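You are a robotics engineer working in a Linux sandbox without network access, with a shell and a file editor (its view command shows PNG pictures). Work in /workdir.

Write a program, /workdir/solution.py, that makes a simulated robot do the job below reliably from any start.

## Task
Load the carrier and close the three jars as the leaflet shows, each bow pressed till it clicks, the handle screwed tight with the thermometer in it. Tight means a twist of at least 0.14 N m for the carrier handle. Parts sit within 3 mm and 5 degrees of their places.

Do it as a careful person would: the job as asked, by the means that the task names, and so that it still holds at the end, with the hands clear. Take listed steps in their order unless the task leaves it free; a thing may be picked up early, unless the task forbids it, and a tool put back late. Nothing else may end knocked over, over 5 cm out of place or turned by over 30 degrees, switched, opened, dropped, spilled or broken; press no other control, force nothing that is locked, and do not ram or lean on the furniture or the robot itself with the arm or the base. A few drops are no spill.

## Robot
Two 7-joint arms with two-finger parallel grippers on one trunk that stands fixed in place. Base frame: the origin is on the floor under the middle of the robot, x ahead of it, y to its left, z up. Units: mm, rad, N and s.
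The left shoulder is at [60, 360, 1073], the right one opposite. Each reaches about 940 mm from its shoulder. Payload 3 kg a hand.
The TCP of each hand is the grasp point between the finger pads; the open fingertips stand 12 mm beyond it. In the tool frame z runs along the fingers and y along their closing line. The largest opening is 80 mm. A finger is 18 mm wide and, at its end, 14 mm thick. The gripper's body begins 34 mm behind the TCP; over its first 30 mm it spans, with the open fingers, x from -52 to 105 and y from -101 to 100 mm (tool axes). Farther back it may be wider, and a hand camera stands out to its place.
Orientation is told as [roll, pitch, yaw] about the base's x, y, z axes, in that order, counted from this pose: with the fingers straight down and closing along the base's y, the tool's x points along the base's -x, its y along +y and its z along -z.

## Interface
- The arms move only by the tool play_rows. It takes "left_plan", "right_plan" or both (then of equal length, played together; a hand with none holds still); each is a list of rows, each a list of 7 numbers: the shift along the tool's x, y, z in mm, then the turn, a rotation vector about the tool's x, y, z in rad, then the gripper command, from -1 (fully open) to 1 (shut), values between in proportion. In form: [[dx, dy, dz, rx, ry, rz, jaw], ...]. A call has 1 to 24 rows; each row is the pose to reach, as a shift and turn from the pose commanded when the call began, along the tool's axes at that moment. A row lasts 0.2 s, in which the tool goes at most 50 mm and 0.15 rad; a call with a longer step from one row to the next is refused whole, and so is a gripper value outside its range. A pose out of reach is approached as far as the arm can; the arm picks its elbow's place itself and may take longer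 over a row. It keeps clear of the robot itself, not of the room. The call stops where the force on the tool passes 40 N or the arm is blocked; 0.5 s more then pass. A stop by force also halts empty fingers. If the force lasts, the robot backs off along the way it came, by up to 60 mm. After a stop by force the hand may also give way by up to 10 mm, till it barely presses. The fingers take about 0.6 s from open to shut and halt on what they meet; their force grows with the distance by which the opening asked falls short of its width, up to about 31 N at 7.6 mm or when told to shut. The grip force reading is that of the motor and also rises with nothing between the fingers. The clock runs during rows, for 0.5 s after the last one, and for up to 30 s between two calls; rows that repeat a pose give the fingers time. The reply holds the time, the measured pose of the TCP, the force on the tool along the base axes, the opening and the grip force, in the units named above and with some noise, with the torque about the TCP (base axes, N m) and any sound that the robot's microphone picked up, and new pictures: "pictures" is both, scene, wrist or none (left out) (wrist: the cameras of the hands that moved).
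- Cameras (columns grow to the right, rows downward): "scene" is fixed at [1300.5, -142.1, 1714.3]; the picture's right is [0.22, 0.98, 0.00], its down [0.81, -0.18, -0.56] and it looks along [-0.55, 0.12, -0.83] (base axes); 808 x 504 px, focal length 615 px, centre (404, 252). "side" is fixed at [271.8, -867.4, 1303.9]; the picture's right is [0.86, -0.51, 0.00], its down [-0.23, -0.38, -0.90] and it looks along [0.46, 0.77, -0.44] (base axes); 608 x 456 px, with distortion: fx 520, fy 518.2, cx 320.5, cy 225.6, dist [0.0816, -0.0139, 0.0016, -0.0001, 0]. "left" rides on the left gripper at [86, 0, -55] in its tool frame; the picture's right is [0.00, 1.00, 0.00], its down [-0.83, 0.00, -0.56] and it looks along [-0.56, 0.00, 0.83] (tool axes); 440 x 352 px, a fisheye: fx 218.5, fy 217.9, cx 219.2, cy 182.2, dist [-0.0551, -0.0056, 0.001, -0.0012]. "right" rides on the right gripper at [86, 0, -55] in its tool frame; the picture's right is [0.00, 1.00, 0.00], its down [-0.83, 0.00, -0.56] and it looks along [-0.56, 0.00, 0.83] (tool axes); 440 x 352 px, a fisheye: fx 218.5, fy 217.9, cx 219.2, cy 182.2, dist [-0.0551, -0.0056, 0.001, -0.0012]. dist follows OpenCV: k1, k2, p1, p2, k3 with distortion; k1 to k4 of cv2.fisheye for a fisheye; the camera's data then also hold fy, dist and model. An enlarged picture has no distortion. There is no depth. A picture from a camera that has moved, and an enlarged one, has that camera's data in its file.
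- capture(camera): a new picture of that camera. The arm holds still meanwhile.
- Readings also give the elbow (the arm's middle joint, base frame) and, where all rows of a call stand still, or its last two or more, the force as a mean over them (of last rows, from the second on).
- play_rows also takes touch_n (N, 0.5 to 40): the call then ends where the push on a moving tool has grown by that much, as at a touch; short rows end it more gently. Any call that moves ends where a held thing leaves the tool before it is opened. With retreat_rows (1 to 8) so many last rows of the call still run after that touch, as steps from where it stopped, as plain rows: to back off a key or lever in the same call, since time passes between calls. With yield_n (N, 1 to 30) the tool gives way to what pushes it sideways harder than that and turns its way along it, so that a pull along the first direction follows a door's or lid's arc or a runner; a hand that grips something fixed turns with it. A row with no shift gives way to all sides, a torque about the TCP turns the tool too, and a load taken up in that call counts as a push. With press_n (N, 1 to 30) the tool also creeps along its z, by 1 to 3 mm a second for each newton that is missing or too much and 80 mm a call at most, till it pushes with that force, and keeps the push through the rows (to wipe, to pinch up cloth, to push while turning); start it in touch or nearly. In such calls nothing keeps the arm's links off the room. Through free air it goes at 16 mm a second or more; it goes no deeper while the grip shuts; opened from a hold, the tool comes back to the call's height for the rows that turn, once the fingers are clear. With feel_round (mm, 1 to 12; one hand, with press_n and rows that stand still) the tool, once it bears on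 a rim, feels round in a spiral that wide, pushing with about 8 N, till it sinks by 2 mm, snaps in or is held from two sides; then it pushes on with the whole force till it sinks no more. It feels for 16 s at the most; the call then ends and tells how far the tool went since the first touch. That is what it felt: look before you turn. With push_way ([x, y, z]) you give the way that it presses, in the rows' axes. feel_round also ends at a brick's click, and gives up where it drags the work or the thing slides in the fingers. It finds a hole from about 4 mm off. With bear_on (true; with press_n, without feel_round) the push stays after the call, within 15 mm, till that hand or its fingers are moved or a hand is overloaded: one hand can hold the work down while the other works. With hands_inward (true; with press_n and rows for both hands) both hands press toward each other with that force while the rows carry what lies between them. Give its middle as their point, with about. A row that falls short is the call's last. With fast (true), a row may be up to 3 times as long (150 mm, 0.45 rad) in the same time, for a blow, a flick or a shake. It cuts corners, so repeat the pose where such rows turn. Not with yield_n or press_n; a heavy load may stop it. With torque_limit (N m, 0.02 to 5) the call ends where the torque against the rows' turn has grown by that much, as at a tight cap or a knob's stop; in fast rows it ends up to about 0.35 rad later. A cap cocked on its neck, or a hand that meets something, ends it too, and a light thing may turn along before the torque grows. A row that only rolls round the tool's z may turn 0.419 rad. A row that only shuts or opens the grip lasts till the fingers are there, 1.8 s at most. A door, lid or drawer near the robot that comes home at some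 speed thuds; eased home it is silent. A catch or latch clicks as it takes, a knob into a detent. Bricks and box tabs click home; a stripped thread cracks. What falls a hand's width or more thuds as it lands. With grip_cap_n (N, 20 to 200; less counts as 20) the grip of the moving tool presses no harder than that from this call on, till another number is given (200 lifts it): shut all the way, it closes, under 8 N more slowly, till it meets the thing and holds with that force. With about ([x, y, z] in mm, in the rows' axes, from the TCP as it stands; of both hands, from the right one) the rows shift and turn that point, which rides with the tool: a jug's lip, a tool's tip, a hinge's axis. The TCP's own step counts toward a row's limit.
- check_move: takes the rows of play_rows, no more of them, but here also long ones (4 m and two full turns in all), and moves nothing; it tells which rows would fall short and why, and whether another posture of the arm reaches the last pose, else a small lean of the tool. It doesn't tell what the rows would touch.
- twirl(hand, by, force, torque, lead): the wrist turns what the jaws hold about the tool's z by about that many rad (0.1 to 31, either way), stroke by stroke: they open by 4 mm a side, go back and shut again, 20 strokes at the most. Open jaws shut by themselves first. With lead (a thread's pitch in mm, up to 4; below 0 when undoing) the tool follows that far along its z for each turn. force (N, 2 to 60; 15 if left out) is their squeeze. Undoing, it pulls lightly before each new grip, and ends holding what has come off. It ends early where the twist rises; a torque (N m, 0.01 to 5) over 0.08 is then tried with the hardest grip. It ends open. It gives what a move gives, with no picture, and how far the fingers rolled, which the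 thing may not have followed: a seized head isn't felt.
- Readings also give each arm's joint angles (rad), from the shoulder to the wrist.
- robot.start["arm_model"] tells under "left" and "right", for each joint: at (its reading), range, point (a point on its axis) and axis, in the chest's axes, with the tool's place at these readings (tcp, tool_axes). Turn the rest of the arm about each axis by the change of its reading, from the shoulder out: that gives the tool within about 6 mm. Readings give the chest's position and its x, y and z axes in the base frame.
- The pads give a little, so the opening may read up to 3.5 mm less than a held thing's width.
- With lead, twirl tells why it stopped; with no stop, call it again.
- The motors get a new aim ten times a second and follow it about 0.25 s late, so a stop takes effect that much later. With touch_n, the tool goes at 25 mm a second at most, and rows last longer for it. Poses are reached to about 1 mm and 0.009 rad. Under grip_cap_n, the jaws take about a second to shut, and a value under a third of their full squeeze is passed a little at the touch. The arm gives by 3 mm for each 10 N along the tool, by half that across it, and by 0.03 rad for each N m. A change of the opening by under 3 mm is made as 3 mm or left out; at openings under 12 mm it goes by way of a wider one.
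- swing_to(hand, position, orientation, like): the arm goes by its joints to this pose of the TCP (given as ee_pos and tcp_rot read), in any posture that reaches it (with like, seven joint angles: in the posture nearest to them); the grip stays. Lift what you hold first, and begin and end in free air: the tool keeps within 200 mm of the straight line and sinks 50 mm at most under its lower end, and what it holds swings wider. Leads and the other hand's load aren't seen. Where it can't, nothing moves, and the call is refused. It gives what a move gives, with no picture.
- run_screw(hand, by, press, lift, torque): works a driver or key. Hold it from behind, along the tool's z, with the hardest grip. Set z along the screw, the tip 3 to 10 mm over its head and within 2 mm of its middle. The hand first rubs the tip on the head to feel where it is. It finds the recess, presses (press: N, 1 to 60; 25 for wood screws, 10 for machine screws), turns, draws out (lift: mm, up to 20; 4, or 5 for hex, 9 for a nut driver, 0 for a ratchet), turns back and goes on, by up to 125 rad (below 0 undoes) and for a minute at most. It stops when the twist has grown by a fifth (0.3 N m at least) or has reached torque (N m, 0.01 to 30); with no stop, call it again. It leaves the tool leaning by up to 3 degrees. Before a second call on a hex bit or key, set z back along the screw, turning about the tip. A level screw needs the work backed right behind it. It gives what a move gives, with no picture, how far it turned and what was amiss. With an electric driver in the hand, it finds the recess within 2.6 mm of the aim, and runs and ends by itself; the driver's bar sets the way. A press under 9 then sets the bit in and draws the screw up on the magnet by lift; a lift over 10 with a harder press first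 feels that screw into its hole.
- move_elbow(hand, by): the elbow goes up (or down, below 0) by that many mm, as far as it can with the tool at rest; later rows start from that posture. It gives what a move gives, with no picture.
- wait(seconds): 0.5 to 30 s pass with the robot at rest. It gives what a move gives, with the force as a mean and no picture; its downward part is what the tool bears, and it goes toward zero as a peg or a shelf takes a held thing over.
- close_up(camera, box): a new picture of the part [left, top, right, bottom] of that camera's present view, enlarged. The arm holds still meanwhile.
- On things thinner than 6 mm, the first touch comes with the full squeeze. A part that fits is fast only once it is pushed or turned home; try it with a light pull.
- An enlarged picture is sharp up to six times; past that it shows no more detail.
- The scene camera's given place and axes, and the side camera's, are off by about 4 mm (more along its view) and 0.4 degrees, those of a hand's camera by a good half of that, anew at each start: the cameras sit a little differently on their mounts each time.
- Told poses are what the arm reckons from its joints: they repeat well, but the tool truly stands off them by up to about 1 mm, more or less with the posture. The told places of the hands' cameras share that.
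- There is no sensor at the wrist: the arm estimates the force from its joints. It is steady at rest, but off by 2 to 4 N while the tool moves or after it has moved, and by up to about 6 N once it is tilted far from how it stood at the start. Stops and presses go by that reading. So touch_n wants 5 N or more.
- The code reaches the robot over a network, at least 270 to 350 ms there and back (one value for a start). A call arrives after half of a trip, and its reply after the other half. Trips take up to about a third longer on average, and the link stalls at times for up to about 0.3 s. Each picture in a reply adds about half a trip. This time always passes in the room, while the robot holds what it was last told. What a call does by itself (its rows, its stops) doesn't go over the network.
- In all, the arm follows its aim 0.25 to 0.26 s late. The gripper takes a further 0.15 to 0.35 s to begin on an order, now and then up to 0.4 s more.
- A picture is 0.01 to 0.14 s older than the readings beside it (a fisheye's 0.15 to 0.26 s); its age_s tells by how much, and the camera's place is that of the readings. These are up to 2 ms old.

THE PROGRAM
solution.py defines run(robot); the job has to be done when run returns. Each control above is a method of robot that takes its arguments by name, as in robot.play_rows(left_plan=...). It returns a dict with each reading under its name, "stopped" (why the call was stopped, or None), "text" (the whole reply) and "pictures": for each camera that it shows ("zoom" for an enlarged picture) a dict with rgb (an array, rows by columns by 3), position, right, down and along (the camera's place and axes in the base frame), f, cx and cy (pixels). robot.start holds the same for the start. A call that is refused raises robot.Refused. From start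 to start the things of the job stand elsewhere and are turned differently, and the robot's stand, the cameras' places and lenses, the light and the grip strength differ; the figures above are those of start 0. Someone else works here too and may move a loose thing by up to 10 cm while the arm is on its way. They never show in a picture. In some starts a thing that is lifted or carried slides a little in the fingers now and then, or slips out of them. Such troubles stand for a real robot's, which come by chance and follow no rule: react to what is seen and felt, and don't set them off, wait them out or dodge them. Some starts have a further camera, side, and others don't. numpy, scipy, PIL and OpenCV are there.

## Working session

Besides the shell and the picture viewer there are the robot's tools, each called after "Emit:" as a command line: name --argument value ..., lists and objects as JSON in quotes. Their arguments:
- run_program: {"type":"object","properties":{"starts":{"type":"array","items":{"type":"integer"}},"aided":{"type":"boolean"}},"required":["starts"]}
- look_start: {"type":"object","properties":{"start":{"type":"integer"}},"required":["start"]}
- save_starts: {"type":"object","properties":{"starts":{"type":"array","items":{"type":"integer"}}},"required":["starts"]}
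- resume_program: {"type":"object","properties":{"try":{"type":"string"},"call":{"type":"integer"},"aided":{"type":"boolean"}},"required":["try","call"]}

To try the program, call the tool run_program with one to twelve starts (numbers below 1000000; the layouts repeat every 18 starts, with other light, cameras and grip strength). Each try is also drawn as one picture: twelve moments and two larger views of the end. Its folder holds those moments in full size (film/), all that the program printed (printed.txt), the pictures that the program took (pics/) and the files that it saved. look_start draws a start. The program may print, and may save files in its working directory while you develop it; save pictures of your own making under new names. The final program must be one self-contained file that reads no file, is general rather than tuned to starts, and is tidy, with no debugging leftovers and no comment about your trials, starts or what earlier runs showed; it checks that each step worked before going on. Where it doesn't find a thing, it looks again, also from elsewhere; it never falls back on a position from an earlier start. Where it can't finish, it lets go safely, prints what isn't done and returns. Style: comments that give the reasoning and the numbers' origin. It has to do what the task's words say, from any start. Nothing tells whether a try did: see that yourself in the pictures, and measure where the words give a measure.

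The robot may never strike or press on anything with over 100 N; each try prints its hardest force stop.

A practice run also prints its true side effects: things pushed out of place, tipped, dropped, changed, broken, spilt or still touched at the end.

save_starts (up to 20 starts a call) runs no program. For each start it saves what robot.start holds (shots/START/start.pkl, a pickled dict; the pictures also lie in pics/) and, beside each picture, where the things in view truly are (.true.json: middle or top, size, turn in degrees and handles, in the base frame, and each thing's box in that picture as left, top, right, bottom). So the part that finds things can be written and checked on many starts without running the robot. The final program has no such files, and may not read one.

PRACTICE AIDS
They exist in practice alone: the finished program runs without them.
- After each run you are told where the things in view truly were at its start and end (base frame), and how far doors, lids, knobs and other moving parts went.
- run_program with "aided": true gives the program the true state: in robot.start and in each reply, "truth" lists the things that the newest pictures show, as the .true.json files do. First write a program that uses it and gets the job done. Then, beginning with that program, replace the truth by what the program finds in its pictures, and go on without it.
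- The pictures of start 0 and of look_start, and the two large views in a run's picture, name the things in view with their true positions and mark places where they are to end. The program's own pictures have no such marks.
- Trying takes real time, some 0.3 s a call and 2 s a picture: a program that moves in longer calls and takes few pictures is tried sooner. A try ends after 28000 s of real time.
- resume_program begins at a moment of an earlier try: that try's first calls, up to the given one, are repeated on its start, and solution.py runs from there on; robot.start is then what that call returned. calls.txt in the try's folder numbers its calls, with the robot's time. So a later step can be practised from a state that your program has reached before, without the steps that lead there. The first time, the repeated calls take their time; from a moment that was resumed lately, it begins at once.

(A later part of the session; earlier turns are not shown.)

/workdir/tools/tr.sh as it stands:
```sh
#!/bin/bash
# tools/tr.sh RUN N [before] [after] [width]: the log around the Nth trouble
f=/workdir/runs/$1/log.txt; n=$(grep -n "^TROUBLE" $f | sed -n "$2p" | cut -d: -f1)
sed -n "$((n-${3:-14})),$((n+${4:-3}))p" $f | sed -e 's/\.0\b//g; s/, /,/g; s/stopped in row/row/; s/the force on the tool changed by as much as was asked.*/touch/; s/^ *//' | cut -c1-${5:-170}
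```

Emit:
run_program --starts '[0,1,2,3,4,5,6,7,9,10,13,17]'

```text
start 0: the program ran to its end; ended at 1503 s after 671 calls; force stops 0; side effects: none; picture: runs/031_start0/film.png
truly, at the start (base frame, mm): jar carrier middle [787.0, -53.0, 751.0], turned -88.0 degrees; small jar of apricots middle [745.0, 103.0, 778.0], turned 71.0 degrees; rubber ring middle [663.0, -249.0, 758.0], turned -91.0 degrees; glass lid middle [589.0, 86.0, 746.0], turned 49.0 degrees; small jar of apricots middle [593.0, 432.0, 778.0], turned 124.0 degrees; rubber ring middle [753.0, -251.0, 758.0], turned -91.0 degrees; glass lid middle [858.0, 108.0, 746.0], turned 125.0 degrees; small jar of apricots middle [812.0, 251.0, 778.0], turned 21.0 degrees; rubber ring middle [843.0, -252.0, 758.0], turned -91.0 degrees; glass lid middle [633.0, 305.0, 746.0], turned -27.0 degrees; dial thermometer middle [767.0, -327.0, 769.0], turned 1.0 degrees; spring bow middle [682.0, 213.0, 746.0], turned -99.0 degrees; spring bow middle [701.0, 436.0, 746.0], turned 176.0 degrees; spring bow middle [793.0, 384.0, 746.0], turned -134.0 degrees; carrier handle middle [875.0, -471.0, 754.0], turned -85.0 degrees; draining board middle [753.0, -306.0, 765.0], turned -91.0 degrees
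truly, at the end (base frame, mm): jar carrier middle [671.0, -41.0, 751.0], turned -91.0 degrees; small jar of apricots middle [727.0, -42.0, 783.0], turned 84.0 degrees; rubber ring middle [642.0, -89.0, 813.0], turned -107.0 degrees; glass lid middle [726.0, -42.0, 821.0], turned 33.0 degrees; small jar of apricots middle [642.0, -90.0, 783.0], turned 124.0 degrees; rubber ring middle [726.0, -42.0, 813.0], turned -92.0 degrees; glass lid middle [644.0, 9.0, 821.0], turned 78.0 degrees; small jar of apricots middle [644.0, 8.0, 783.0], turned 33.0 degrees; rubber ring middle [644.0, 8.0, 813.0], turned -162.0 degrees; glass lid middle [642.0, -90.0, 821.0], turned -28.0 degrees; dial thermometer middle [771.0, -327.0, 769.0], turned 1.0 degrees; spring bow middle [642.0, -90.0, 824.0], turned -31.0 degrees; spring bow middle [718.0, 17.0, 764.0], turned -24.0 degrees; spring bow middle [727.0, -42.0, 824.0], turned -31.0 degrees; carrier handle middle [875.0, -471.0, 754.0], turned -85.0 degrees; draining board middle [752.0, -306.0, 765.0], turned -91.0 degrees
again: the jar isn't between the fingers
again: the ring slipped from the right hand
again: the bow slipped from the right hand
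again: the bow slipped from the left hand
again: the bow slipped from the left hand
again: the bow slipped from the left hand
again: the bow slipped from the left hand
again: the bow isn't between the fingers
again: the right hand missed the bow
again: the right hand missed the bow
again: the right hand missed the bow
again: the bow isn't between the fingers
again: the bow isn't between the fingers
again: the right hand missed the bow
again: the bow isn't between the fingers
stopped: a step fails again and again
not done: bow, handle, thermometer

start 1: the program ran to its end; ended at 2051 s after 913 calls; force stops 0; side effects: none; picture: runs/031_start1/film.png
truly, at the start (base frame, mm): jar carrier middle [777.0, 34.0, 751.0], turned -167.0 degrees; small jar of apricots middle [582.0, 498.0, 778.0], turned 27.0 degrees; rubber ring middle [630.0, -204.0, 758.0], turned -75.0 degrees; glass lid middle [679.0, 335.0, 746.0], turned -172.0 degrees; small jar of apricots middle [833.0, 196.0, 778.0], turned -102.0 degrees; rubber ring middle [717.0, -181.0, 758.0], turned -75.0 degrees; glass lid middle [792.0, 299.0, 746.0], turned 133.0 degrees; small jar of apricots middle [918.0, 380.0, 778.0], turned -106.0 degrees; rubber ring middle [805.0, -159.0, 758.0], turned -75.0 degrees; glass lid middle [610.0, 44.0, 746.0], turned 13.0 degrees; dial thermometer middle [889.0, -254.0, 769.0], turned -15.0 degrees; spring bow middle [571.0, 308.0, 746.0], turned -100.0 degrees; spring bow middle [697.0, 214.0, 746.0], turned 89.0 degrees; spring bow middle [794.0, 479.0, 746.0], turned -137.0 degrees; carrier handle middle [657.0, -333.0, 762.0], turned -75.0 degrees; draining board middle [731.0, -235.0, 765.0], turned -75.0 degrees
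truly, at the end (base frame, mm): jar carrier middle [692.0, -4.0, 751.0], turned -162.0 degrees; small jar of apricots middle [637.0, 8.0, 783.0], turned -17.0 degrees; rubber ring middle [638.0, 9.0, 813.0], turned -130.0 degrees; glass lid middle [638.0, 9.0, 821.0], turned -169.0 degrees; small jar of apricots middle [708.0, -57.0, 783.0], turned -98.0 degrees; rubber ring middle [707.0, -57.0, 813.0], turned -85.0 degrees; glass lid middle [707.0, -57.0, 821.0], turned 136.0 degrees; small jar of apricots middle [729.0, 37.0, 783.0], turned -163.0 degrees; rubber ring middle [730.0, 37.0, 813.0], turned -73.0 degrees; glass lid middle [729.0, 38.0, 821.0], turned 139.0 degrees; dial thermometer middle [693.0, -4.0, 855.0], turned -129.0 degrees; spring bow middle [637.0, 8.0, 824.0], turned 78.0 degrees; spring bow middle [729.0, 37.0, 824.0], turned 78.0 degrees; spring bow middle [708.0, -57.0, 824.0], turned -102.0 degrees; carrier handle middle [692.0, -4.0, 818.0], turned 59.0 degrees; draining board middle [732.0, -235.0, 765.0], turned -76.0 degrees
again: the ring slipped from the right hand
again: the lid slipped from the left hand
again: the bow slipped from the left hand
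again: the bow slipped from the left hand
again: the bow slipped from the left hand
again: the bow slipped from the left hand
again: the bow slipped from the right hand
again: the bow slipped from the left hand
again: the bow slipped from the left hand
again: the bow slipped from the right hand
again: the bow slipped from the left hand
again: the bow slipped from the left hand
again: the bow slipped from the left hand
again: the bow slipped from the left hand
again: the handle slipped from the right hand
again: the handle slipped from the left hand
again: the handle slipped from the left hand
again: the handle slipped from the left hand
again: the handle slipped from the left hand
again: the thermometer slipped from the right hand
again: the thermometer slipped from the right hand
done

start 2: the program ran to its end; ended at 1726 s after 809 calls; force stops 0; side effects: none; picture: runs/031_start2/film.png
truly, at the start (base frame, mm): jar carrier middle [739.0, -105.0, 751.0], turned -89.0 degrees; small jar of apricots middle [589.0, -139.0, 778.0], turned -124.0 degrees; rubber ring middle [625.0, -274.0, 758.0], turned -89.0 degrees; glass lid middle [658.0, 326.0, 746.0], turned -69.0 degrees; small jar of apricots middle [587.0, 57.0, 778.0], turned -74.0 degrees; rubber ring middle [715.0, -273.0, 758.0], turned -89.0 degrees; glass lid middle [827.0, 194.0, 746.0], turned 118.0 degrees; small jar of apricots middle [779.0, 61.0, 778.0], turned 68.0 degrees; rubber ring middle [805.0, -271.0, 758.0], turned -89.0 degrees; glass lid middle [700.0, 167.0, 746.0], turned -92.0 degrees; dial thermometer middle [821.0, -522.0, 761.0], turned -76.0 degrees; spring bow middle [588.0, -42.0, 746.0], turned -90.0 degrees; spring bow middle [639.0,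 245.0, 746.0], turned -5.0 degrees; spring bow middle [784.0, 333.0, 746.0], turned 82.0 degrees; carrier handle middle [872.0, -422.0, 758.0], turned -145.0 degrees; draining board middle [716.0, -328.0, 765.0], turned -89.0 degrees
truly, at the end (base frame, mm): jar carrier middle [657.0, -62.0, 751.0], turned -93.0 degrees; small jar of apricots middle [627.0, -110.0, 783.0], turned 128.0 degrees; rubber ring middle [632.0, -12.0, 813.0], turned -108.0 degrees; glass lid middle [632.0, -12.0, 821.0], turned -56.0 degrees; small jar of apricots middle [632.0, -13.0, 783.0], turned -60.0 degrees; rubber ring middle [627.0, -110.0, 813.0], turned -147.0 degrees; glass lid middle [713.0, -65.0, 821.0], turned 115.0 degrees; small jar of apricots middle [713.0, -65.0, 783.0], turned 130.0 degrees; rubber ring middle [713.0, -65.0, 813.0], turned -151.0 degrees; glass lid middle [627.0, -109.0, 821.0], turned -94.0 degrees; dial thermometer middle [658.0, -62.0, 855.0], turned 119.0 degrees; spring bow middle [632.0, -13.0, 824.0], turned 27.0 degrees; spring bow middle [627.0, -110.0, 824.0], turned 27.0 degrees; spring bow middle [713.0, -65.0, 824.0], turned -153.0 degrees; carrier handle middle [657.0, -62.0, 818.0], turned -164.0 degrees; draining board middle [716.0, -328.0, 765.0], turned -89.0 degrees
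again: the jar slipped from the left hand
again: the jar slipped from the right hand
again: the jar isn't between the fingers
again: the jar slipped from the right hand
again: the jar slipped from the right hand
again: the jar slipped from the right hand
again: the jar slipped from the left hand
again: the ring slipped from the right hand
again: the ring slipped from the right hand
again: the ring slipped from the right hand
again: the bow slipped from the left hand
again: the bow slipped from the left hand
again: the bow slipped from the left hand
again: the bow slipped from the left hand
again: the bow slipped from the left hand
again: the bow slipped from the left hand
again: the bow slipped from the left hand
again: the handle slipped from the right hand
again: the thermometer slipped from the right hand
done

start 3: the program ran to its end; ended at 1527 s after 703 calls; force stops 0; side effects: none; picture: runs/031_start3/film.png
truly, at the start (base frame, mm): jar carrier middle [746.0, 38.0, 751.0], turned 90.0 degrees; small jar of apricots middle [581.0, 15.0, 778.0], turned -28.0 degrees; rubber ring middle [630.0, -200.0, 758.0], turned -92.0 degrees; glass lid middle [578.0, 105.0, 746.0], turned -174.0 degrees; small jar of apricots middle [950.0, 321.0, 778.0], turned -126.0 degrees; rubber ring middle [720.0, -203.0, 758.0], turned -92.0 degrees; glass lid middle [743.0, 311.0, 746.0], turned -83.0 degrees; small jar of apricots middle [833.0, 250.0, 778.0], turned -88.0 degrees; rubber ring middle [810.0, -206.0, 758.0], turned -92.0 degrees; glass lid middle [798.0, 411.0, 746.0], turned -133.0 degrees; dial thermometer middle [651.0, -419.0, 752.0], turned 161.0 degrees; spring bow middle [724.0, 201.0, 746.0], turned -165.0 degrees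; spring bow middle [637.0, 420.0, 746.0], turned 177.0 degrees; spring bow middle [620.0, 203.0, 746.0], turned 38.0 degrees; carrier handle middle [839.0, -387.0, 758.0], turned -152.0 degrees; draining board middle [718.0, -258.0, 765.0], turned -92.0 degrees
truly, at the end (base frame, mm): jar carrier middle [690.0, 15.0, 751.0], turned 92.0 degrees; small jar of apricots middle [719.0, -33.0, 783.0], turned 63.0 degrees; rubber ring middle [633.0, 13.0, 813.0], turned -152.0 degrees; glass lid middle [633.0, 13.0, 821.0], turned -169.0 degrees; small jar of apricots middle [716.0, 64.0, 783.0], turned -168.0 degrees; rubber ring middle [719.0, -33.0, 813.0], turned -106.0 degrees; glass lid middle [719.0, -33.0, 821.0], turned -64.0 degrees; small jar of apricots middle [634.0, 13.0, 783.0], turned -131.0 degrees; rubber ring middle [716.0, 64.0, 813.0], turned -91.0 degrees; glass lid middle [717.0, 64.0, 821.0], turned -130.0 degrees; dial thermometer middle [690.0, 15.0, 855.0], turned 164.0 degrees; spring bow middle [716.0, 64.0, 824.0], turned -87.0 degrees; spring bow middle [719.0, -33.0, 824.0], turned -88.0 degrees; spring bow middle [634.0, 13.0, 824.0], turned -87.0 degrees; carrier handle middle [690.0, 15.0, 818.0], turned -54.0 degrees; draining board middle [718.0, -258.0, 765.0], turned -92.0 degrees
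again: the jar slipped from the left hand
again: the jar slipped from the left hand
again: the jar slipped from the left hand
again: the ring slipped from the right hand
again: the ring slipped from the right hand
again: the bow slipped from the left hand
again: the bow slipped from the left hand
again: the bow slipped from the left hand
again: the bow slipped from the left hand
again: the bow slipped from the left hand
again: the bow slipped from the left hand
again: the bow slipped from the left hand
again: the handle slipped from the right hand
again: the thermometer slipped from the right hand
again: the thermometer slipped from the right hand
done

start 4: the program ran to its end; ended at 1452 s after 573 calls; force stops 0; side effects: none; picture: runs/031_start4/film.png
truly, at the start (base frame, mm): jar carrier middle [776.0, 34.0, 751.0], turned -97.0 degrees; small jar of apricots middle [685.0, 425.0, 778.0], turned 15.0 degrees; rubber ring middle [637.0, -186.0, 758.0], turned -98.0 degrees; glass lid middle [587.0, 31.0, 746.0], turned -33.0 degrees; small jar of apricots middle [794.0, 200.0, 778.0], turned 142.0 degrees; rubber ring middle [726.0, -199.0, 758.0], turned -98.0 degrees; glass lid middle [631.0, 335.0, 746.0], turned 0.0 degrees; small jar of apricots middle [678.0, 219.0, 778.0], turned 25.0 degrees; rubber ring middle [815.0, -212.0, 758.0], turned -98.0 degrees; glass lid middle [765.0, 294.0, 746.0], turned -102.0 degrees; dial thermometer middle [758.0, -286.0, 769.0], turned 111.0 degrees; spring bow middle [770.0, 510.0, 746.0], turned -93.0 degrees; spring bow middle [563.0, 426.0, 746.0], turned -100.0 degrees; spring bow middle [807.0, 384.0, 746.0], turned -129.0 degrees; carrier handle middle [725.0, -363.0, 757.0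], turned 23.0 degrees; draining board middle [718.0, -253.0, 765.0], turned -98.0 degrees
truly, at the end (base frame, mm): jar carrier middle [693.0, 12.0, 751.0], turned -98.0 degrees; small jar of apricots middle [659.0, -31.0, 783.0], turned 22.0 degrees; rubber ring middle [637.0, -186.0, 758.0], turned -98.0 degrees; glass lid middle [622.0, 581.0, 746.0], turned -40.0 degrees; small jar of apricots middle [672.0, 61.0, 786.0], turned 145.0 degrees; rubber ring middle [726.0, -199.0, 758.0], turned -98.0 degrees; glass lid middle [631.0, 335.0, 746.0], turned 0.0 degrees; small jar of apricots middle [749.0, 6.0, 783.0], turned 129.0 degrees; rubber ring middle [815.0, -212.0, 758.0], turned -98.0 degrees; glass lid middle [765.0, 294.0, 746.0], turned -102.0 degrees; dial thermometer middle [759.0, -290.0, 769.0], turned 111.0 degrees; spring bow middle [770.0, 510.0, 746.0], turned -93.0 degrees; spring bow middle [563.0, 426.0, 746.0], turned -100.0 degrees; spring bow middle [807.0, 384.0, 746.0], turned -129.0 degrees; carrier handle middle [725.0, -363.0, 757.0], turned 23.0 degrees; draining board middle [718.0, -253.0, 765.0], turned -98.0 degrees
again: the lid isn't between the fingers
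again: the jar slipped from the left hand
again: the jar slipped from the left hand
again: the jar isn't between the fingers
again: the jar isn't between the fingers
again: the jar isn't between the fingers
again: the jar doesn't sit right
again: the jar isn't between the fingers
stopped: a step fails again and again
not done: jar, ring, ring, ring, lid, lid, lid, bow, bow, bow, handle, thermometer

start 5: the program ran to its end; ended at 1326 s after 622 calls; force stops 0; side effects: none; picture: runs/031_start5/film.png
truly, at the start (base frame, mm): jar carrier middle [763.0, 49.0, 751.0], turned -13.0 degrees; small jar of apricots middle [691.0, 237.0, 778.0], turned -102.0 degrees; rubber ring middle [665.0, -150.0, 758.0], turned -88.0 degrees; glass lid middle [683.0, 340.0, 746.0], turned -102.0 degrees; small jar of apricots middle [576.0, 164.0, 778.0], turned 169.0 degrees; rubber ring middle [755.0, -147.0, 758.0], turned -88.0 degrees; glass lid middle [606.0, 491.0, 746.0], turned 135.0 degrees; small jar of apricots middle [789.0, 263.0, 778.0], turned -7.0 degrees; rubber ring middle [845.0, -143.0, 758.0], turned -88.0 degrees; glass lid middle [884.0, 293.0, 746.0], turned 49.0 degrees; dial thermometer middle [771.0, -407.0, 761.0], turned -163.0 degrees; spring bow middle [592.0, 386.0, 746.0], turned -9.0 degrees; spring bow middle [739.0, 471.0, 746.0], turned 90.0 degrees; spring bow middle [822.0, 401.0, 746.0], turned -91.0 degrees; carrier handle middle [600.0, -372.0, 754.0], turned 50.0 degrees; draining board middle [757.0, -201.0, 765.0], turned -88.0 degrees
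truly, at the end (base frame, mm): jar carrier middle [690.0, 15.0, 751.0], turned -12.0 degrees; small jar of apricots middle [730.0, -23.0, 783.0], turned -10.0 degrees; rubber ring middle [635.0, -2.0, 813.0], turned -161.0 degrees; glass lid middle [730.0, -22.0, 821.0], turned -85.0 degrees; small jar of apricots middle [636.0, -2.0, 783.0], turned -110.0 degrees; rubber ring middle [730.0, -23.0, 813.0], turned -105.0 degrees; glass lid middle [635.0, -2.0, 821.0], turned -178.0 degrees; small jar of apricots middle [701.0, 69.0, 783.0], turned -5.0 degrees; rubber ring middle [701.0, 69.0, 813.0], turned -91.0 degrees; glass lid middle [702.0, 70.0, 821.0], turned -10.0 degrees; dial thermometer middle [690.0, 14.0, 855.0], turned -162.0 degrees; spring bow middle [636.0, -2.0, 824.0], turned -73.0 degrees; spring bow middle [701.0, 69.0, 824.0], turned -73.0 degrees; spring bow middle [730.0, -23.0, 824.0], turned -73.0 degrees; carrier handle middle [690.0, 15.0, 818.0], turned -163.0 degrees; draining board middle [757.0, -201.0, 765.0], turned -88.0 degrees
again: the jar slipped from the left hand
again: the jar slipped from the left hand
again: the ring slipped from the right hand
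again: the ring slipped from the right hand
again: the ring slipped from the right hand
again: the lid slipped from the left hand
again: the bow slipped from the left hand
again: the bow slipped from the left hand
again: the bow slipped from the right hand
again: the bow slipped from the left hand
again: the bow slipped from the left hand
done

start 6: the program ran to its end; ended at 1956 s after 895 calls; force stops 2, the hardest at 43 N; side effects: none; picture: runs/031_start6/film.png
truly, at the start (base frame, mm): jar carrier middle [752.0, -140.0, 751.0], turned 92.0 degrees; small jar of apricots middle [789.0, 210.0, 778.0], turned 164.0 degrees; rubber ring middle [677.0, -336.0, 758.0], turned -92.0 degrees; glass lid middle [584.0, -128.0, 746.0], turned -160.0 degrees; small jar of apricots middle [657.0, 287.0, 778.0], turned 98.0 degrees; rubber ring middle [767.0, -339.0, 758.0], turned -92.0 degrees; glass lid middle [918.0, 236.0, 746.0], turned 166.0 degrees; small jar of apricots middle [853.0, 47.0, 778.0], turned -170.0 degrees; rubber ring middle [857.0, -342.0, 758.0], turned -92.0 degrees; glass lid middle [568.0, 88.0, 746.0], turned -80.0 degrees; dial thermometer middle [708.0, -471.0, 769.0], turned -142.0 degrees; spring bow middle [796.0, 302.0, 746.0], turned 116.0 degrees; spring bow middle [641.0, 34.0, 746.0], turned -98.0 degrees; spring bow middle [633.0, 179.0, 746.0], turned 137.0 degrees; carrier handle middle [618.0, -444.0, 757.0], turned -48.0 degrees; draining board middle [765.0, -394.0, 765.0], turned -92.0 degrees
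truly, at the end (base frame, mm): jar carrier middle [686.0, -12.0, 751.0], turned 80.0 degrees; small jar of apricots middle [705.0, -64.0, 783.0], turned -115.0 degrees; rubber ring middle [632.0, -2.0, 813.0], turned -105.0 degrees; glass lid middle [705.0, -63.0, 821.0], turned -162.0 degrees; small jar of apricots middle [632.0, -2.0, 783.0], turned -180.0 degrees; rubber ring middle [705.0, -63.0, 813.0], turned -150.0 degrees; glass lid middle [722.0, 32.0, 821.0], turned -85.0 degrees; small jar of apricots middle [722.0, 32.0, 783.0], turned -69.0 degrees; rubber ring middle [722.0, 31.0, 813.0], turned -148.0 degrees; glass lid middle [632.0, -2.0, 821.0], turned -65.0 degrees; dial thermometer middle [687.0, -11.0, 855.0], turned -154.0 degrees; spring bow middle [705.0, -64.0, 824.0], turned -100.0 degrees; spring bow middle [632.0, -2.0, 824.0], turned 80.0 degrees; spring bow middle [722.0, 32.0, 824.0], turned 80.0 degrees; carrier handle middle [686.0, -12.0, 818.0], turned -179.0 degrees; draining board middle [765.0, -394.0, 765.0], turned -92.0 degrees
again: the jar slipped from the left hand
again: the jar isn't between the fingers
again: the jar slipped from the left hand
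again: the jar slipped from the left hand
again: the jar slipped from the left hand
again: the jar slipped from the left hand
again: the jar slipped from the left hand
again: the ring slipped from the right hand
again: the ring doesn't sit right
again: the lid slipped from the right hand
again: the lid slipped from the left hand
again: the lid isn't between the fingers
again: the left hand met something over the lid
again: stopped in row 1 (left hand): the force on the tool passed its limit at 43 N (the readings are from after the stop); the commanded pose is now the measured one
again: stopped in row 1 (left hand): the force on the tool passed its limit at 41 N (the readings are from after the stop); the commanded pose is now the measured one
again: the lid slipped from the right hand
again: the lid slipped from the right hand
again: the lid slipped from the right hand
again: the lid slipped from the left hand
again: the lid slipped from the left hand
again: the bow slipped from the left hand
again: the bow slipped from the right hand
again: the bow slipped from the left hand
again: the bow slipped from the left hand
again: the handle slipped from the right hand
again: the handle slipped from the right hand
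again: the handle slipped from the right hand
again: the thermometer slipped from the right hand
done

start 7: the program ran to its end; ended at 1588 s after 758 calls; force stops 0; side effects: none; picture: runs/031_start7/film.png
truly, at the start (base frame, mm): jar carrier middle [781.0, 24.0, 751.0], turned -87.0 degrees; small jar of apricots middle [605.0, 203.0, 778.0], turned 12.0 degrees; rubber ring middle [679.0, -162.0, 758.0], turned -96.0 degrees; glass lid middle [594.0, 445.0, 746.0], turned 87.0 degrees; small jar of apricots middle [624.0, 6.0, 778.0], turned -62.0 degrees; rubber ring middle [769.0, -171.0, 758.0], turned -96.0 degrees; glass lid middle [623.0, 307.0, 746.0], turned -72.0 degrees; small jar of apricots middle [820.0, 458.0, 778.0], turned 97.0 degrees; rubber ring middle [858.0, -180.0, 758.0], turned -96.0 degrees; glass lid middle [715.0, 407.0, 746.0], turned -14.0 degrees; dial thermometer middle [568.0, -184.0, 761.0], turned -59.0 degrees; spring bow middle [784.0, 197.0, 746.0], turned 102.0 degrees; spring bow middle [788.0, 310.0, 746.0], turned -10.0 degrees; spring bow middle [877.0, 231.0, 746.0], turned -62.0 degrees; carrier handle middle [782.0, -358.0, 758.0], turned -145.0 degrees; draining board middle [763.0, -226.0, 765.0], turned -96.0 degrees
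truly, at the end (base frame, mm): jar carrier middle [680.0, 20.0, 751.0], turned -87.0 degrees; small jar of apricots middle [655.0, -30.0, 783.0], turned 15.0 degrees; rubber ring middle [663.0, -71.0, 767.0], turned -125.0 degrees; glass lid middle [594.0, 445.0, 746.0], turned 87.0 degrees; small jar of apricots middle [737.0, 23.0, 783.0], turned 1.0 degrees; rubber ring middle [655.0, -30.0, 813.0], turned 176.0 degrees; glass lid middle [623.0, 307.0, 746.0], turned -72.0 degrees; small jar of apricots middle [650.0, 68.0, 783.0], turned 147.0 degrees; rubber ring middle [737.0, 23.0, 813.0], turned -106.0 degrees; glass lid middle [715.0, 407.0, 746.0], turned -14.0 degrees; dial thermometer middle [568.0, -184.0, 761.0], turned -59.0 degrees; spring bow middle [784.0, 197.0, 746.0], turned 102.0 degrees; spring bow middle [798.0, 283.0, 746.0], turned 36.0 degrees; spring bow middle [877.0, 231.0, 746.0], turned -62.0 degrees; carrier handle middle [782.0, -359.0, 758.0], turned -145.0 degrees; draining board middle [763.0, -226.0, 765.0], turned -96.0 degrees
again: the jar slipped from the left hand
again: the jar slipped from the left hand
again: the jar slipped from the right hand
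again: the ring slipped from the right hand
again: the ring slipped from the right hand
again: the ring slipped from the right hand
again: the ring slipped from the right hand
again: no ring is to be seen
again: no ring is to be seen
again: no ring is to be seen
again: no ring is to be seen
again: no ring is to be seen
again: no ring is to be seen
again: no ring is to be seen
again: no ring is to be seen
stopped: a step fails again and again
not done: ring, lid, lid, lid, bow, bow, bow, handle, thermometer

start 9: the program ran to its end; ended at 1417 s after 657 calls; force stops 0; side effects: none; picture: runs/031_start9/film.png
truly, at the start (base frame, mm): jar carrier middle [787.0, -167.0, 751.0], turned 73.0 degrees; small jar of apricots middle [641.0, 307.0, 778.0], turned 169.0 degrees; rubber ring middle [676.0, -364.0, 758.0], turned -92.0 degrees; glass lid middle [614.0, -156.0, 746.0], turned 31.0 degrees; small jar of apricots middle [900.0, 159.0, 778.0], turned 24.0 degrees; rubber ring middle [766.0, -366.0, 758.0], turned -92.0 degrees; glass lid middle [684.0, 37.0, 746.0], turned 8.0 degrees; small jar of apricots middle [783.0, 18.0, 778.0], turned 82.0 degrees; rubber ring middle [856.0, -369.0, 758.0], turned -92.0 degrees; glass lid middle [723.0, 175.0, 746.0], turned -123.0 degrees; dial thermometer middle [828.0, -590.0, 752.0], turned 91.0 degrees; spring bow middle [597.0, -2.0, 746.0], turned -77.0 degrees; spring bow middle [753.0, 324.0, 746.0], turned 165.0 degrees; spring bow middle [594.0, 108.0, 746.0], turned 159.0 degrees; carrier handle middle [640.0, -509.0, 758.0], turned 73.0 degrees
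truly, at the end (base frame, mm): jar carrier middle [651.0, -78.0, 751.0], turned 66.0 degrees; small jar of apricots middle [600.0, -56.0, 783.0], turned -125.0 degrees; rubber ring middle [600.0, -56.0, 813.0], turned -116.0 degrees; glass lid middle [600.0, -56.0, 821.0], turned 7.0 degrees; small jar of apricots middle [696.0, -46.0, 783.0], turned 95.0 degrees; rubber ring middle [656.0, -135.0, 813.0], turned -163.0 degrees; glass lid middle [656.0, -135.0, 821.0], turned -1.0 degrees; small jar of apricots middle [656.0, -135.0, 783.0], turned 73.0 degrees; rubber ring middle [695.0, -46.0, 813.0], turned -98.0 degrees; glass lid middle [695.0, -47.0, 821.0], turned -117.0 degrees; dial thermometer middle [651.0, -78.0, 855.0], turned 78.0 degrees; spring bow middle [656.0, -135.0, 824.0], turned -115.0 degrees; spring bow middle [696.0, -46.0, 824.0], turned 66.0 degrees; spring bow middle [600.0, -56.0, 824.0], turned 66.0 degrees; carrier handle middle [651.0, -78.0, 818.0], turned 166.0 degrees; draining board middle [764.0, -421.0, 765.0], turned -92.0 degrees
again: the lid slipped from the left hand
again: the bow slipped from the right hand
again: the jar slipped from the left hand
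again: the jar slipped from the left hand
again: the ring slipped from the right hand
again: the lid slipped from the left hand
again: the bow slipped from the left hand
again: the bow slipped from the left hand
again: the bow slipped from the left hand
done

start 10: the program ran to its end; ended at 2392 s after 1015 calls; force stops 0; side effects: none; picture: runs/031_start10/film.png
truly, at the start (base frame, mm): jar carrier middle [772.0, 41.0, 751.0], turned 167.0 degrees; small jar of apricots middle [581.0, -37.0, 778.0], turned -19.0 degrees; rubber ring middle [680.0, -157.0, 758.0], turned -103.0 degrees; glass lid middle [576.0, 227.0, 746.0], turned 72.0 degrees; small jar of apricots middle [672.0, 202.0, 778.0], turned 88.0 degrees; rubber ring middle [768.0, -177.0, 758.0], turned -103.0 degrees; glass lid middle [711.0, 315.0, 746.0], turned -131.0 degrees; small jar of apricots middle [797.0, 217.0, 778.0], turned 49.0 degrees; rubber ring middle [855.0, -196.0, 758.0], turned -103.0 degrees; glass lid middle [853.0, 323.0, 746.0], turned 149.0 degrees; dial thermometer middle [851.0, -346.0, 761.0], turned 55.0 degrees; spring bow middle [587.0, 465.0, 746.0], turned 179.0 degrees; spring bow middle [713.0, 511.0, 746.0], turned -149.0 degrees; spring bow middle [590.0, 321.0, 746.0], turned -25.0 degrees; carrier handle middle [562.0, -222.0, 754.0], turned -168.0 degrees; draining board middle [756.0, -230.0, 765.0], turned -103.0 degrees
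truly, at the end (base frame, mm): jar carrier middle [692.0, 6.0, 751.0], turned 157.0 degrees; small jar of apricots middle [670.0, -46.0, 783.0], turned 18.0 degrees; rubber ring middle [670.0, -46.0, 813.0], turned -95.0 degrees; glass lid middle [669.0, -46.0, 821.0], turned 80.0 degrees; small jar of apricots middle [748.0, 12.0, 783.0], turned 171.0 degrees; rubber ring middle [748.0, 11.0, 813.0], turned -97.0 degrees; glass lid middle [747.0, 11.0, 821.0], turned -125.0 degrees; small jar of apricots middle [657.0, 50.0, 783.0], turned 82.0 degrees; rubber ring middle [657.0, 50.0, 813.0], turned -110.0 degrees; glass lid middle [657.0, 50.0, 821.0], turned 140.0 degrees; dial thermometer middle [1068.0, -256.0, 752.0], turned 129.0 degrees; spring bow middle [748.0, 12.0, 824.0], turned -22.0 degrees; spring bow middle [657.0, 50.0, 824.0], turned 157.0 degrees; spring bow middle [670.0, -46.0, 824.0], turned -23.0 degrees; carrier handle middle [692.0, 6.0, 818.0], turned -169.0 degrees; draining board middle [756.0, -230.0, 765.0], turned -103.0 degrees
again: the jar slipped from the right hand
again: the jar slipped from the left hand
again: the jar slipped from the left hand
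again: the bow slipped from the left hand
again: the bow slipped from the right hand
again: the bow slipped from the left hand
again: there is no way to take the bow
again: the bow slipped from the left hand
again: the thermometer slipped from the right hand
again: the thermometer slipped from the right hand
again: no thermometer is to be seen
again: no thermometer is to be seen
again: no thermometer is to be seen
again: no thermometer is to be seen
again: no thermometer is to be seen
again: no thermometer is to be seen
stopped: a step fails again and again
not done: thermometer

start 13: the program ran to its end; ended at 1484 s after 698 calls; force stops 0; side effects: none; picture: runs/031_start13/film.png
truly, at the start (base frame, mm): jar carrier middle [759.0, 43.0, 751.0], turned -87.0 degrees; small jar of apricots middle [629.0, 405.0, 778.0], turned 17.0 degrees; rubber ring middle [641.0, -144.0, 758.0], turned -91.0 degrees; glass lid middle [603.0, 156.0, 746.0], turned 74.0 degrees; small jar of apricots middle [759.0, 221.0, 778.0], turned -70.0 degrees; rubber ring middle [731.0, -146.0, 758.0], turned -91.0 degrees; glass lid middle [919.0, 373.0, 746.0], turned 129.0 degrees; small jar of apricots middle [849.0, 221.0, 778.0], turned 166.0 degrees; rubber ring middle [821.0, -147.0, 758.0], turned -91.0 degrees; glass lid middle [826.0, 406.0, 746.0], turned 115.0 degrees; dial thermometer middle [724.0, -387.0, 761.0], turned 59.0 degrees; spring bow middle [584.0, 524.0, 746.0], turned 170.0 degrees; spring bow middle [584.0, 254.0, 746.0], turned 167.0 degrees; spring bow middle [730.0, 482.0, 746.0], turned -129.0 degrees; carrier handle middle [575.0, -165.0, 758.0], turned 29.0 degrees; draining board middle [730.0, -201.0, 765.0],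 turned -91.0 degrees
truly, at the end (base frame, mm): jar carrier middle [682.0, 24.0, 751.0], turned -87.0 degrees; small jar of apricots middle [658.0, -26.0, 783.0], turned 116.0 degrees; rubber ring middle [658.0, -26.0, 813.0], turned -107.0 degrees; glass lid middle [658.0, -25.0, 821.0], turned 76.0 degrees; small jar of apricots middle [739.0, 27.0, 783.0], turned 19.0 degrees; rubber ring middle [739.0, 28.0, 813.0], turned -161.0 degrees; glass lid middle [651.0, 72.0, 821.0], turned 71.0 degrees; small jar of apricots middle [651.0, 71.0, 783.0], turned 169.0 degrees; rubber ring middle [650.0, 71.0, 813.0], turned -84.0 degrees; glass lid middle [739.0, 28.0, 821.0], turned 102.0 degrees; dial thermometer middle [682.0, 25.0, 855.0], turned -165.0 degrees; spring bow middle [658.0, -26.0, 824.0], turned -28.0 degrees; spring bow middle [651.0, 71.0, 824.0], turned 153.0 degrees; spring bow middle [739.0, 27.0, 824.0], turned -27.0 degrees; carrier handle middle [682.0, 24.0, 818.0], turned -163.0 degrees; draining board middle [730.0, -201.0, 765.0], turned -91.0 degrees
again: the carrier isn't between the fingers
again: the jar slipped from the left hand
again: the jar slipped from the left hand
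again: the jar slipped from the left hand
again: the ring slipped from the right hand
again: the bow slipped from the right hand
again: the bow slipped from the left hand
again: the bow slipped from the right hand
again: the bow slipped from the left hand
again: the bow slipped from the left hand
again: the bow slipped from the left hand
again: the bow slipped from the left hand
done

start 17: the program ran to its end; ended at 1073 s after 402 calls; force stops 0; side effects: none; picture: runs/031_start17/film.png
truly, at the start (base frame, mm): jar carrier middle [789.0, -76.0, 751.0], turned -89.0 degrees; small jar of apricots middle [726.0, 317.0, 778.0], turned -79.0 degrees; rubber ring middle [642.0, -243.0, 758.0], turned -92.0 degrees; glass lid middle [626.0, -119.0, 746.0], turned -103.0 degrees; small jar of apricots middle [677.0, 134.0, 778.0], turned 101.0 degrees; rubber ring middle [732.0, -246.0, 758.0], turned -92.0 degrees; glass lid middle [718.0, 231.0, 746.0], turned -82.0 degrees; small jar of apricots middle [864.0, 147.0, 778.0], turned -167.0 degrees; rubber ring middle [822.0, -250.0, 758.0], turned -92.0 degrees; glass lid middle [845.0, 248.0, 746.0], turned 59.0 degrees; dial thermometer middle [930.0, -410.0, 761.0], turned 160.0 degrees; spring bow middle [805.0, 451.0, 746.0], turned 100.0 degrees; spring bow middle [640.0, 36.0, 746.0], turned 169.0 degrees; spring bow middle [571.0, 283.0, 746.0], turned 172.0 degrees; carrier handle middle [654.0, -312.0, 762.0], turned -120.0 degrees; draining board middle [730.0, -301.0, 765.0], turned -92.0 degrees
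truly, at the end (base frame, mm): jar carrier middle [683.0, -33.0, 751.0], turned -94.0 degrees; small jar of apricots middle [651.0, -81.0, 783.0], turned -68.0 degrees; rubber ring middle [642.0, -243.0, 758.0], turned -92.0 degrees; glass lid middle [620.0, -541.0, 746.0], turned -102.0 degrees; small jar of apricots middle [740.0, -37.0, 783.0], turned 98.0 degrees; rubber ring middle [732.0, -246.0, 758.0], turned -92.0 degrees; glass lid middle [718.0, 231.0, 746.0], turned -82.0 degrees; small jar of apricots middle [864.0, 147.0, 778.0], turned -167.0 degrees; rubber ring middle [822.0, -250.0, 758.0], turned -92.0 degrees; glass lid middle [845.0, 248.0, 746.0], turned 59.0 degrees; dial thermometer middle [930.0, -410.0, 761.0], turned 160.0 degrees; spring bow middle [805.0, 451.0, 746.0], turned 100.0 degrees; spring bow middle [779.0, -544.0, 746.0], turned 169.0 degrees; spring bow middle [571.0, 283.0, 746.0], turned 172.0 degrees; carrier handle middle [654.0, -312.0, 762.0], turned -120.0 degrees; draining board middle [730.0, -301.0, 765.0], turned -92.0 degrees
again: the jar isn't between the fingers
stopped: a step fails again and again
not done: jar, ring, ring, ring, lid, lid, lid, bow, bow, bow, handle, thermometer
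```

```bash
cd /workdir; grep -c "^DROP" runs/031_*/log.txt | cut -d_ -f2 | tr '\n' ' '; echo; tools/tr.sh 031_start17 1 14 34 150 | grep -v "^things\|^find_parts"; grep -n "^pick\|^visit\|^lose" runs/031_start17/log.txt | tail -8 | sed -e 's/\.0\b//g; s/, /,/g'
```

```text
start0/log.txt:6 start1/log.txt:21 start10/log.txt:9 start13/log.txt:11 start17/log.txt:0 start2/log.txt:14 start3/log.txt:14 start4/log.txt:2 start5/log.txt:11 start6/log.txt:22 start7/log.txt:6 start9/log.txt:9 
c150 t=376 r 20  p=[629.3,-227.6,994.4] r=[0,23,174] F=[0.3,-0.3,-0.9] Tz=0.13 w=76 J=[0.1,0.3,-2.5]  
c151 t=377 r 1  p=[626.2,-228.3,994.8] r=[0,24,-180] F=[-0.6,-0.7,-1] Tz=0.07 w=76 J=[0.1,0.3,-2.6]  
pick jar@[766,-261,769]
c153 t=384 r 16  p=[765.3,-277.4,873.8] r=[0,-3,88] F=[-0.9,1.2,-0.5] Tz=0.13 w=76 J=[0.7,0.2,-1.4]  
v046 jar loose=[4,0.5,4,0,4,0] m=0.13/1 at=[763.9,-266.3,768.2] d=[-2.4,-5.5,-0.3] rot=[0,0,-1] 0.2s
v046 jar loose=[4,4,4,6,6,0] m=0.18/1 at=[764.1,-263.7,765] d=[-2.2,-2.9,-3.5] rot=[1.9,0,-1.9] 0.7s
v046 jar loose=[4,0.5,4,0,4,0] m=0.18/1 at=[763.3,-265.1,768.4] d=[-0.7,-1.4,-0.1] rot=[0,0,-0.7] 0.1s
v046 jar loose=[4,0.5,4,0,4,0] m=0.48/0.8 at=[737.8,-281.8,768.5] d=[0.8,-0.8,-0.1] rot=[0,-0.1,1.4] 0.1s
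c155 t=387 r 2  p=[740.3,-293.4,841] r=[-0,-3,99] F=[-0.3,1,-1.2] Tz=0.06 w=76 J=[0.7,0.2,-1.6]  
c156 t=390 r 6 {'touch_n': 8} p=[739.3,-293.4,782.5] r=[0,-3,99] F=[0.2,-0.4,0.5] Tz=0.15 w=76 J=[0.8,0.2,-1.6]  
c157 t=392 r 4 {'touch_n': 8} p=[739.5,-293.8,770.8] r=[0,-3,99] F=[-1.2,0.3,0.8] Tz=0.14 w=76 J=[0.8,0.2,-1.6]  
v047 jar loose=[2,0.5,2,0,2,0] m=0.14/1 at=[739.2,-281.6,768.4] d=[1.4,0.2,-0] rot=[0,-0,0.3] 0.1s
TROUBLE in pick after c158: the jar isn't between the fingers
recover 
c159 t=394 r 2  p=[739.5,-293.4,840.6] r=[0,-3,99] F=[-0.5,0.3,-0.7] Tz=0.01 w=76 J=[0.7,0.2,-1.6]  
lose jar@[738,-282,768]
c160 t=399 r 20  p=[681.5,-281.9,994.9] r=[0,24,180] F=[-0.4,-0.4,-1.7] Tz=-0.01 w=76 J=[0.2,0.4,-2.8]  
pick jar@[749,-297,769]
c162 t=406 r 17  p=[748.7,-314.3,870.6] r=[0,-3,87] F=[-0.7,0.6,0.1] Tz=-0.03 w=76 J=[0.7,0.2,-1.4]  
v049 jar loose=[4,0.5,4,0,4,0] m=0.25/1 at=[735.8,-285.7,769.3] d=[-13.6,11.2,0.7] rot=[-0,-0,0.2] 0.2s
v049 jar loose=[4,4,4,6,6,0] m=0.38/1 at=[735.5,-295.2,773.1] d=[-13.9,1.7,4.6] rot=[4.6,-0.6,9.4] 0.7s
v049 jar loose=[4,0.5,4,0,4,0] m=0.32/1 at=[734.7,-289,768.9] d=[-0.8,6.1,0.4] rot=[-0,0.1,-1.5] 0.1s
lose jar@[749,-297,769]
c164 t=412 r 20  p=[699.8,-298.2,994.8] r=[0,21,169] F=[-0.2,1.4,0.1] Tz=-0.01 w=76 J=[0.2,0.4,-2.6]  
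c165 t=413 r 2  p=[693.2,-296.8,995.1] r=[0,24,-180] F=[-0.8,0.3,-0.9] Tz=0.02 w=76 J=[0.2,0.4,-2.8]  
c167 t=417 r 3  p=[623.2,-226.6,993.7] r=[0,24,180] F=[0.1,0.6,-2] Tz=0.14 w=76 J=[0.1,0.4,-2.6]  
pick jar@[770,-261,769]
c169 t=424 r 16  p=[770,-277.5,874.7] r=[-0,-3,88] F=[-0.6,1.2,0.2] Tz=0.09 w=76 J=[0.7,0.2,-1.3]  
v052 jar loose=[4,0.5,4,0,4,0] m=0.13/1 at=[764.3,-266.3,768.2] d=[-5.8,-5.4,-0.3] rot=[0,0,-0.6] 0.2s
v052 jar loose=[4,4,4,6,6,0] m=0.14/1 at=[764.8,-263.3,765] d=[-5.2,-2.4,-3.6] rot=[-0.1,-0,0.2] 0.7s
v052 jar loose=[4,0.5,4,0,4,0] m=0.15/1 at=[764.1,-265.3,768.4] d=[-0.7,-2,-0.1] rot=[0,0,-0.1] 0.1s
lose jar@[770,-261,769]
c171 t=431 r 20  p=[717.3,-262,995.1] r=[0,22,174] F=[0.3,0.1,-1.1] Tz=0.04 w=76 J=[0.3,0.4,-2.6]  
c172 t=432 r 1  p=[714.2,-260.8,995.4] r=[0,24,-180] F=[0.1,-0.1,-0.5] Tz=-0.11 w=76 J=[0.3,0.5,-2.7]  
pick jar@[776,-233,768]
c174 t=439 r 20  p=[744,-238.9,936.5] r=[0,11,47] F=[-0.2,1.7,1.5] Tz=0.09 w=76 J=[0.7,0.1,-0.5]  
c175 t=444 r 20  p=[775.1,-216.3,877.8] r=[-0,-2,-86] F=[-0.7,0.9,1.2] Tz=0.23 w=76 J=[0.8,-0.3,1.6]  
c176 t=445 r 1  p=[775.9,-215.5,874.7] r=[0,-2,-92] F=[-0.7,1.4,0.8] Tz=0.09 w=76 J=[0.8,-0.3,1.7]  
v054 jar loose=[4,0.5,4,0,4,0] m=0.02/1 at=[776.4,-232,768.4] d=[0.4,0.5,-0] rot=[0,0,0.5] 0.2s
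605:pick jar@[749,-232,768]
611:lose jar@[749,-232,768]
620:pick jar@[723,-232,778]
625:lose jar@[723,-232,778]
632:pick jar@[625,-334,776]
639:lose jar@[625,-334,776]
643:pick jar@[653,-283,768]
648:lose jar@[653,-283,768]
```

```bash
cd /workdir; ls; wc -l src/*; ls runs | tail -20; cat tools/build.sh
```

```text
__pycache__
dev
pics
runs
shots
solution.py
src
start0
tools
  165 src/p1_geom.py
  160 src/p2_shapes.py
  216 src/p3_vision.py
  127 src/p4_world.py
  259 src/p5_arm.py
  118 src/p6_grasps.py
  315 src/p7_job.py
  356 src/p8_steps.py
 1716 total
030_start22
030_start23
030_start24
030_start25
030_start26
030_start27
030_start28
030_start29
031_start0
031_start1
031_start10
031_start13
031_start17
031_start2
031_start3
031_start4
031_start5
031_start6
031_start7
031_start9
#!/bin/bash
cd /workdir; if [ "$1" = final ]; then cat src/p*.py > solution.py; else cat src/p*.py dev/log.py "$@" > solution.py; fi; python3 -m py_compile solution.py && wc -l solution.py
```

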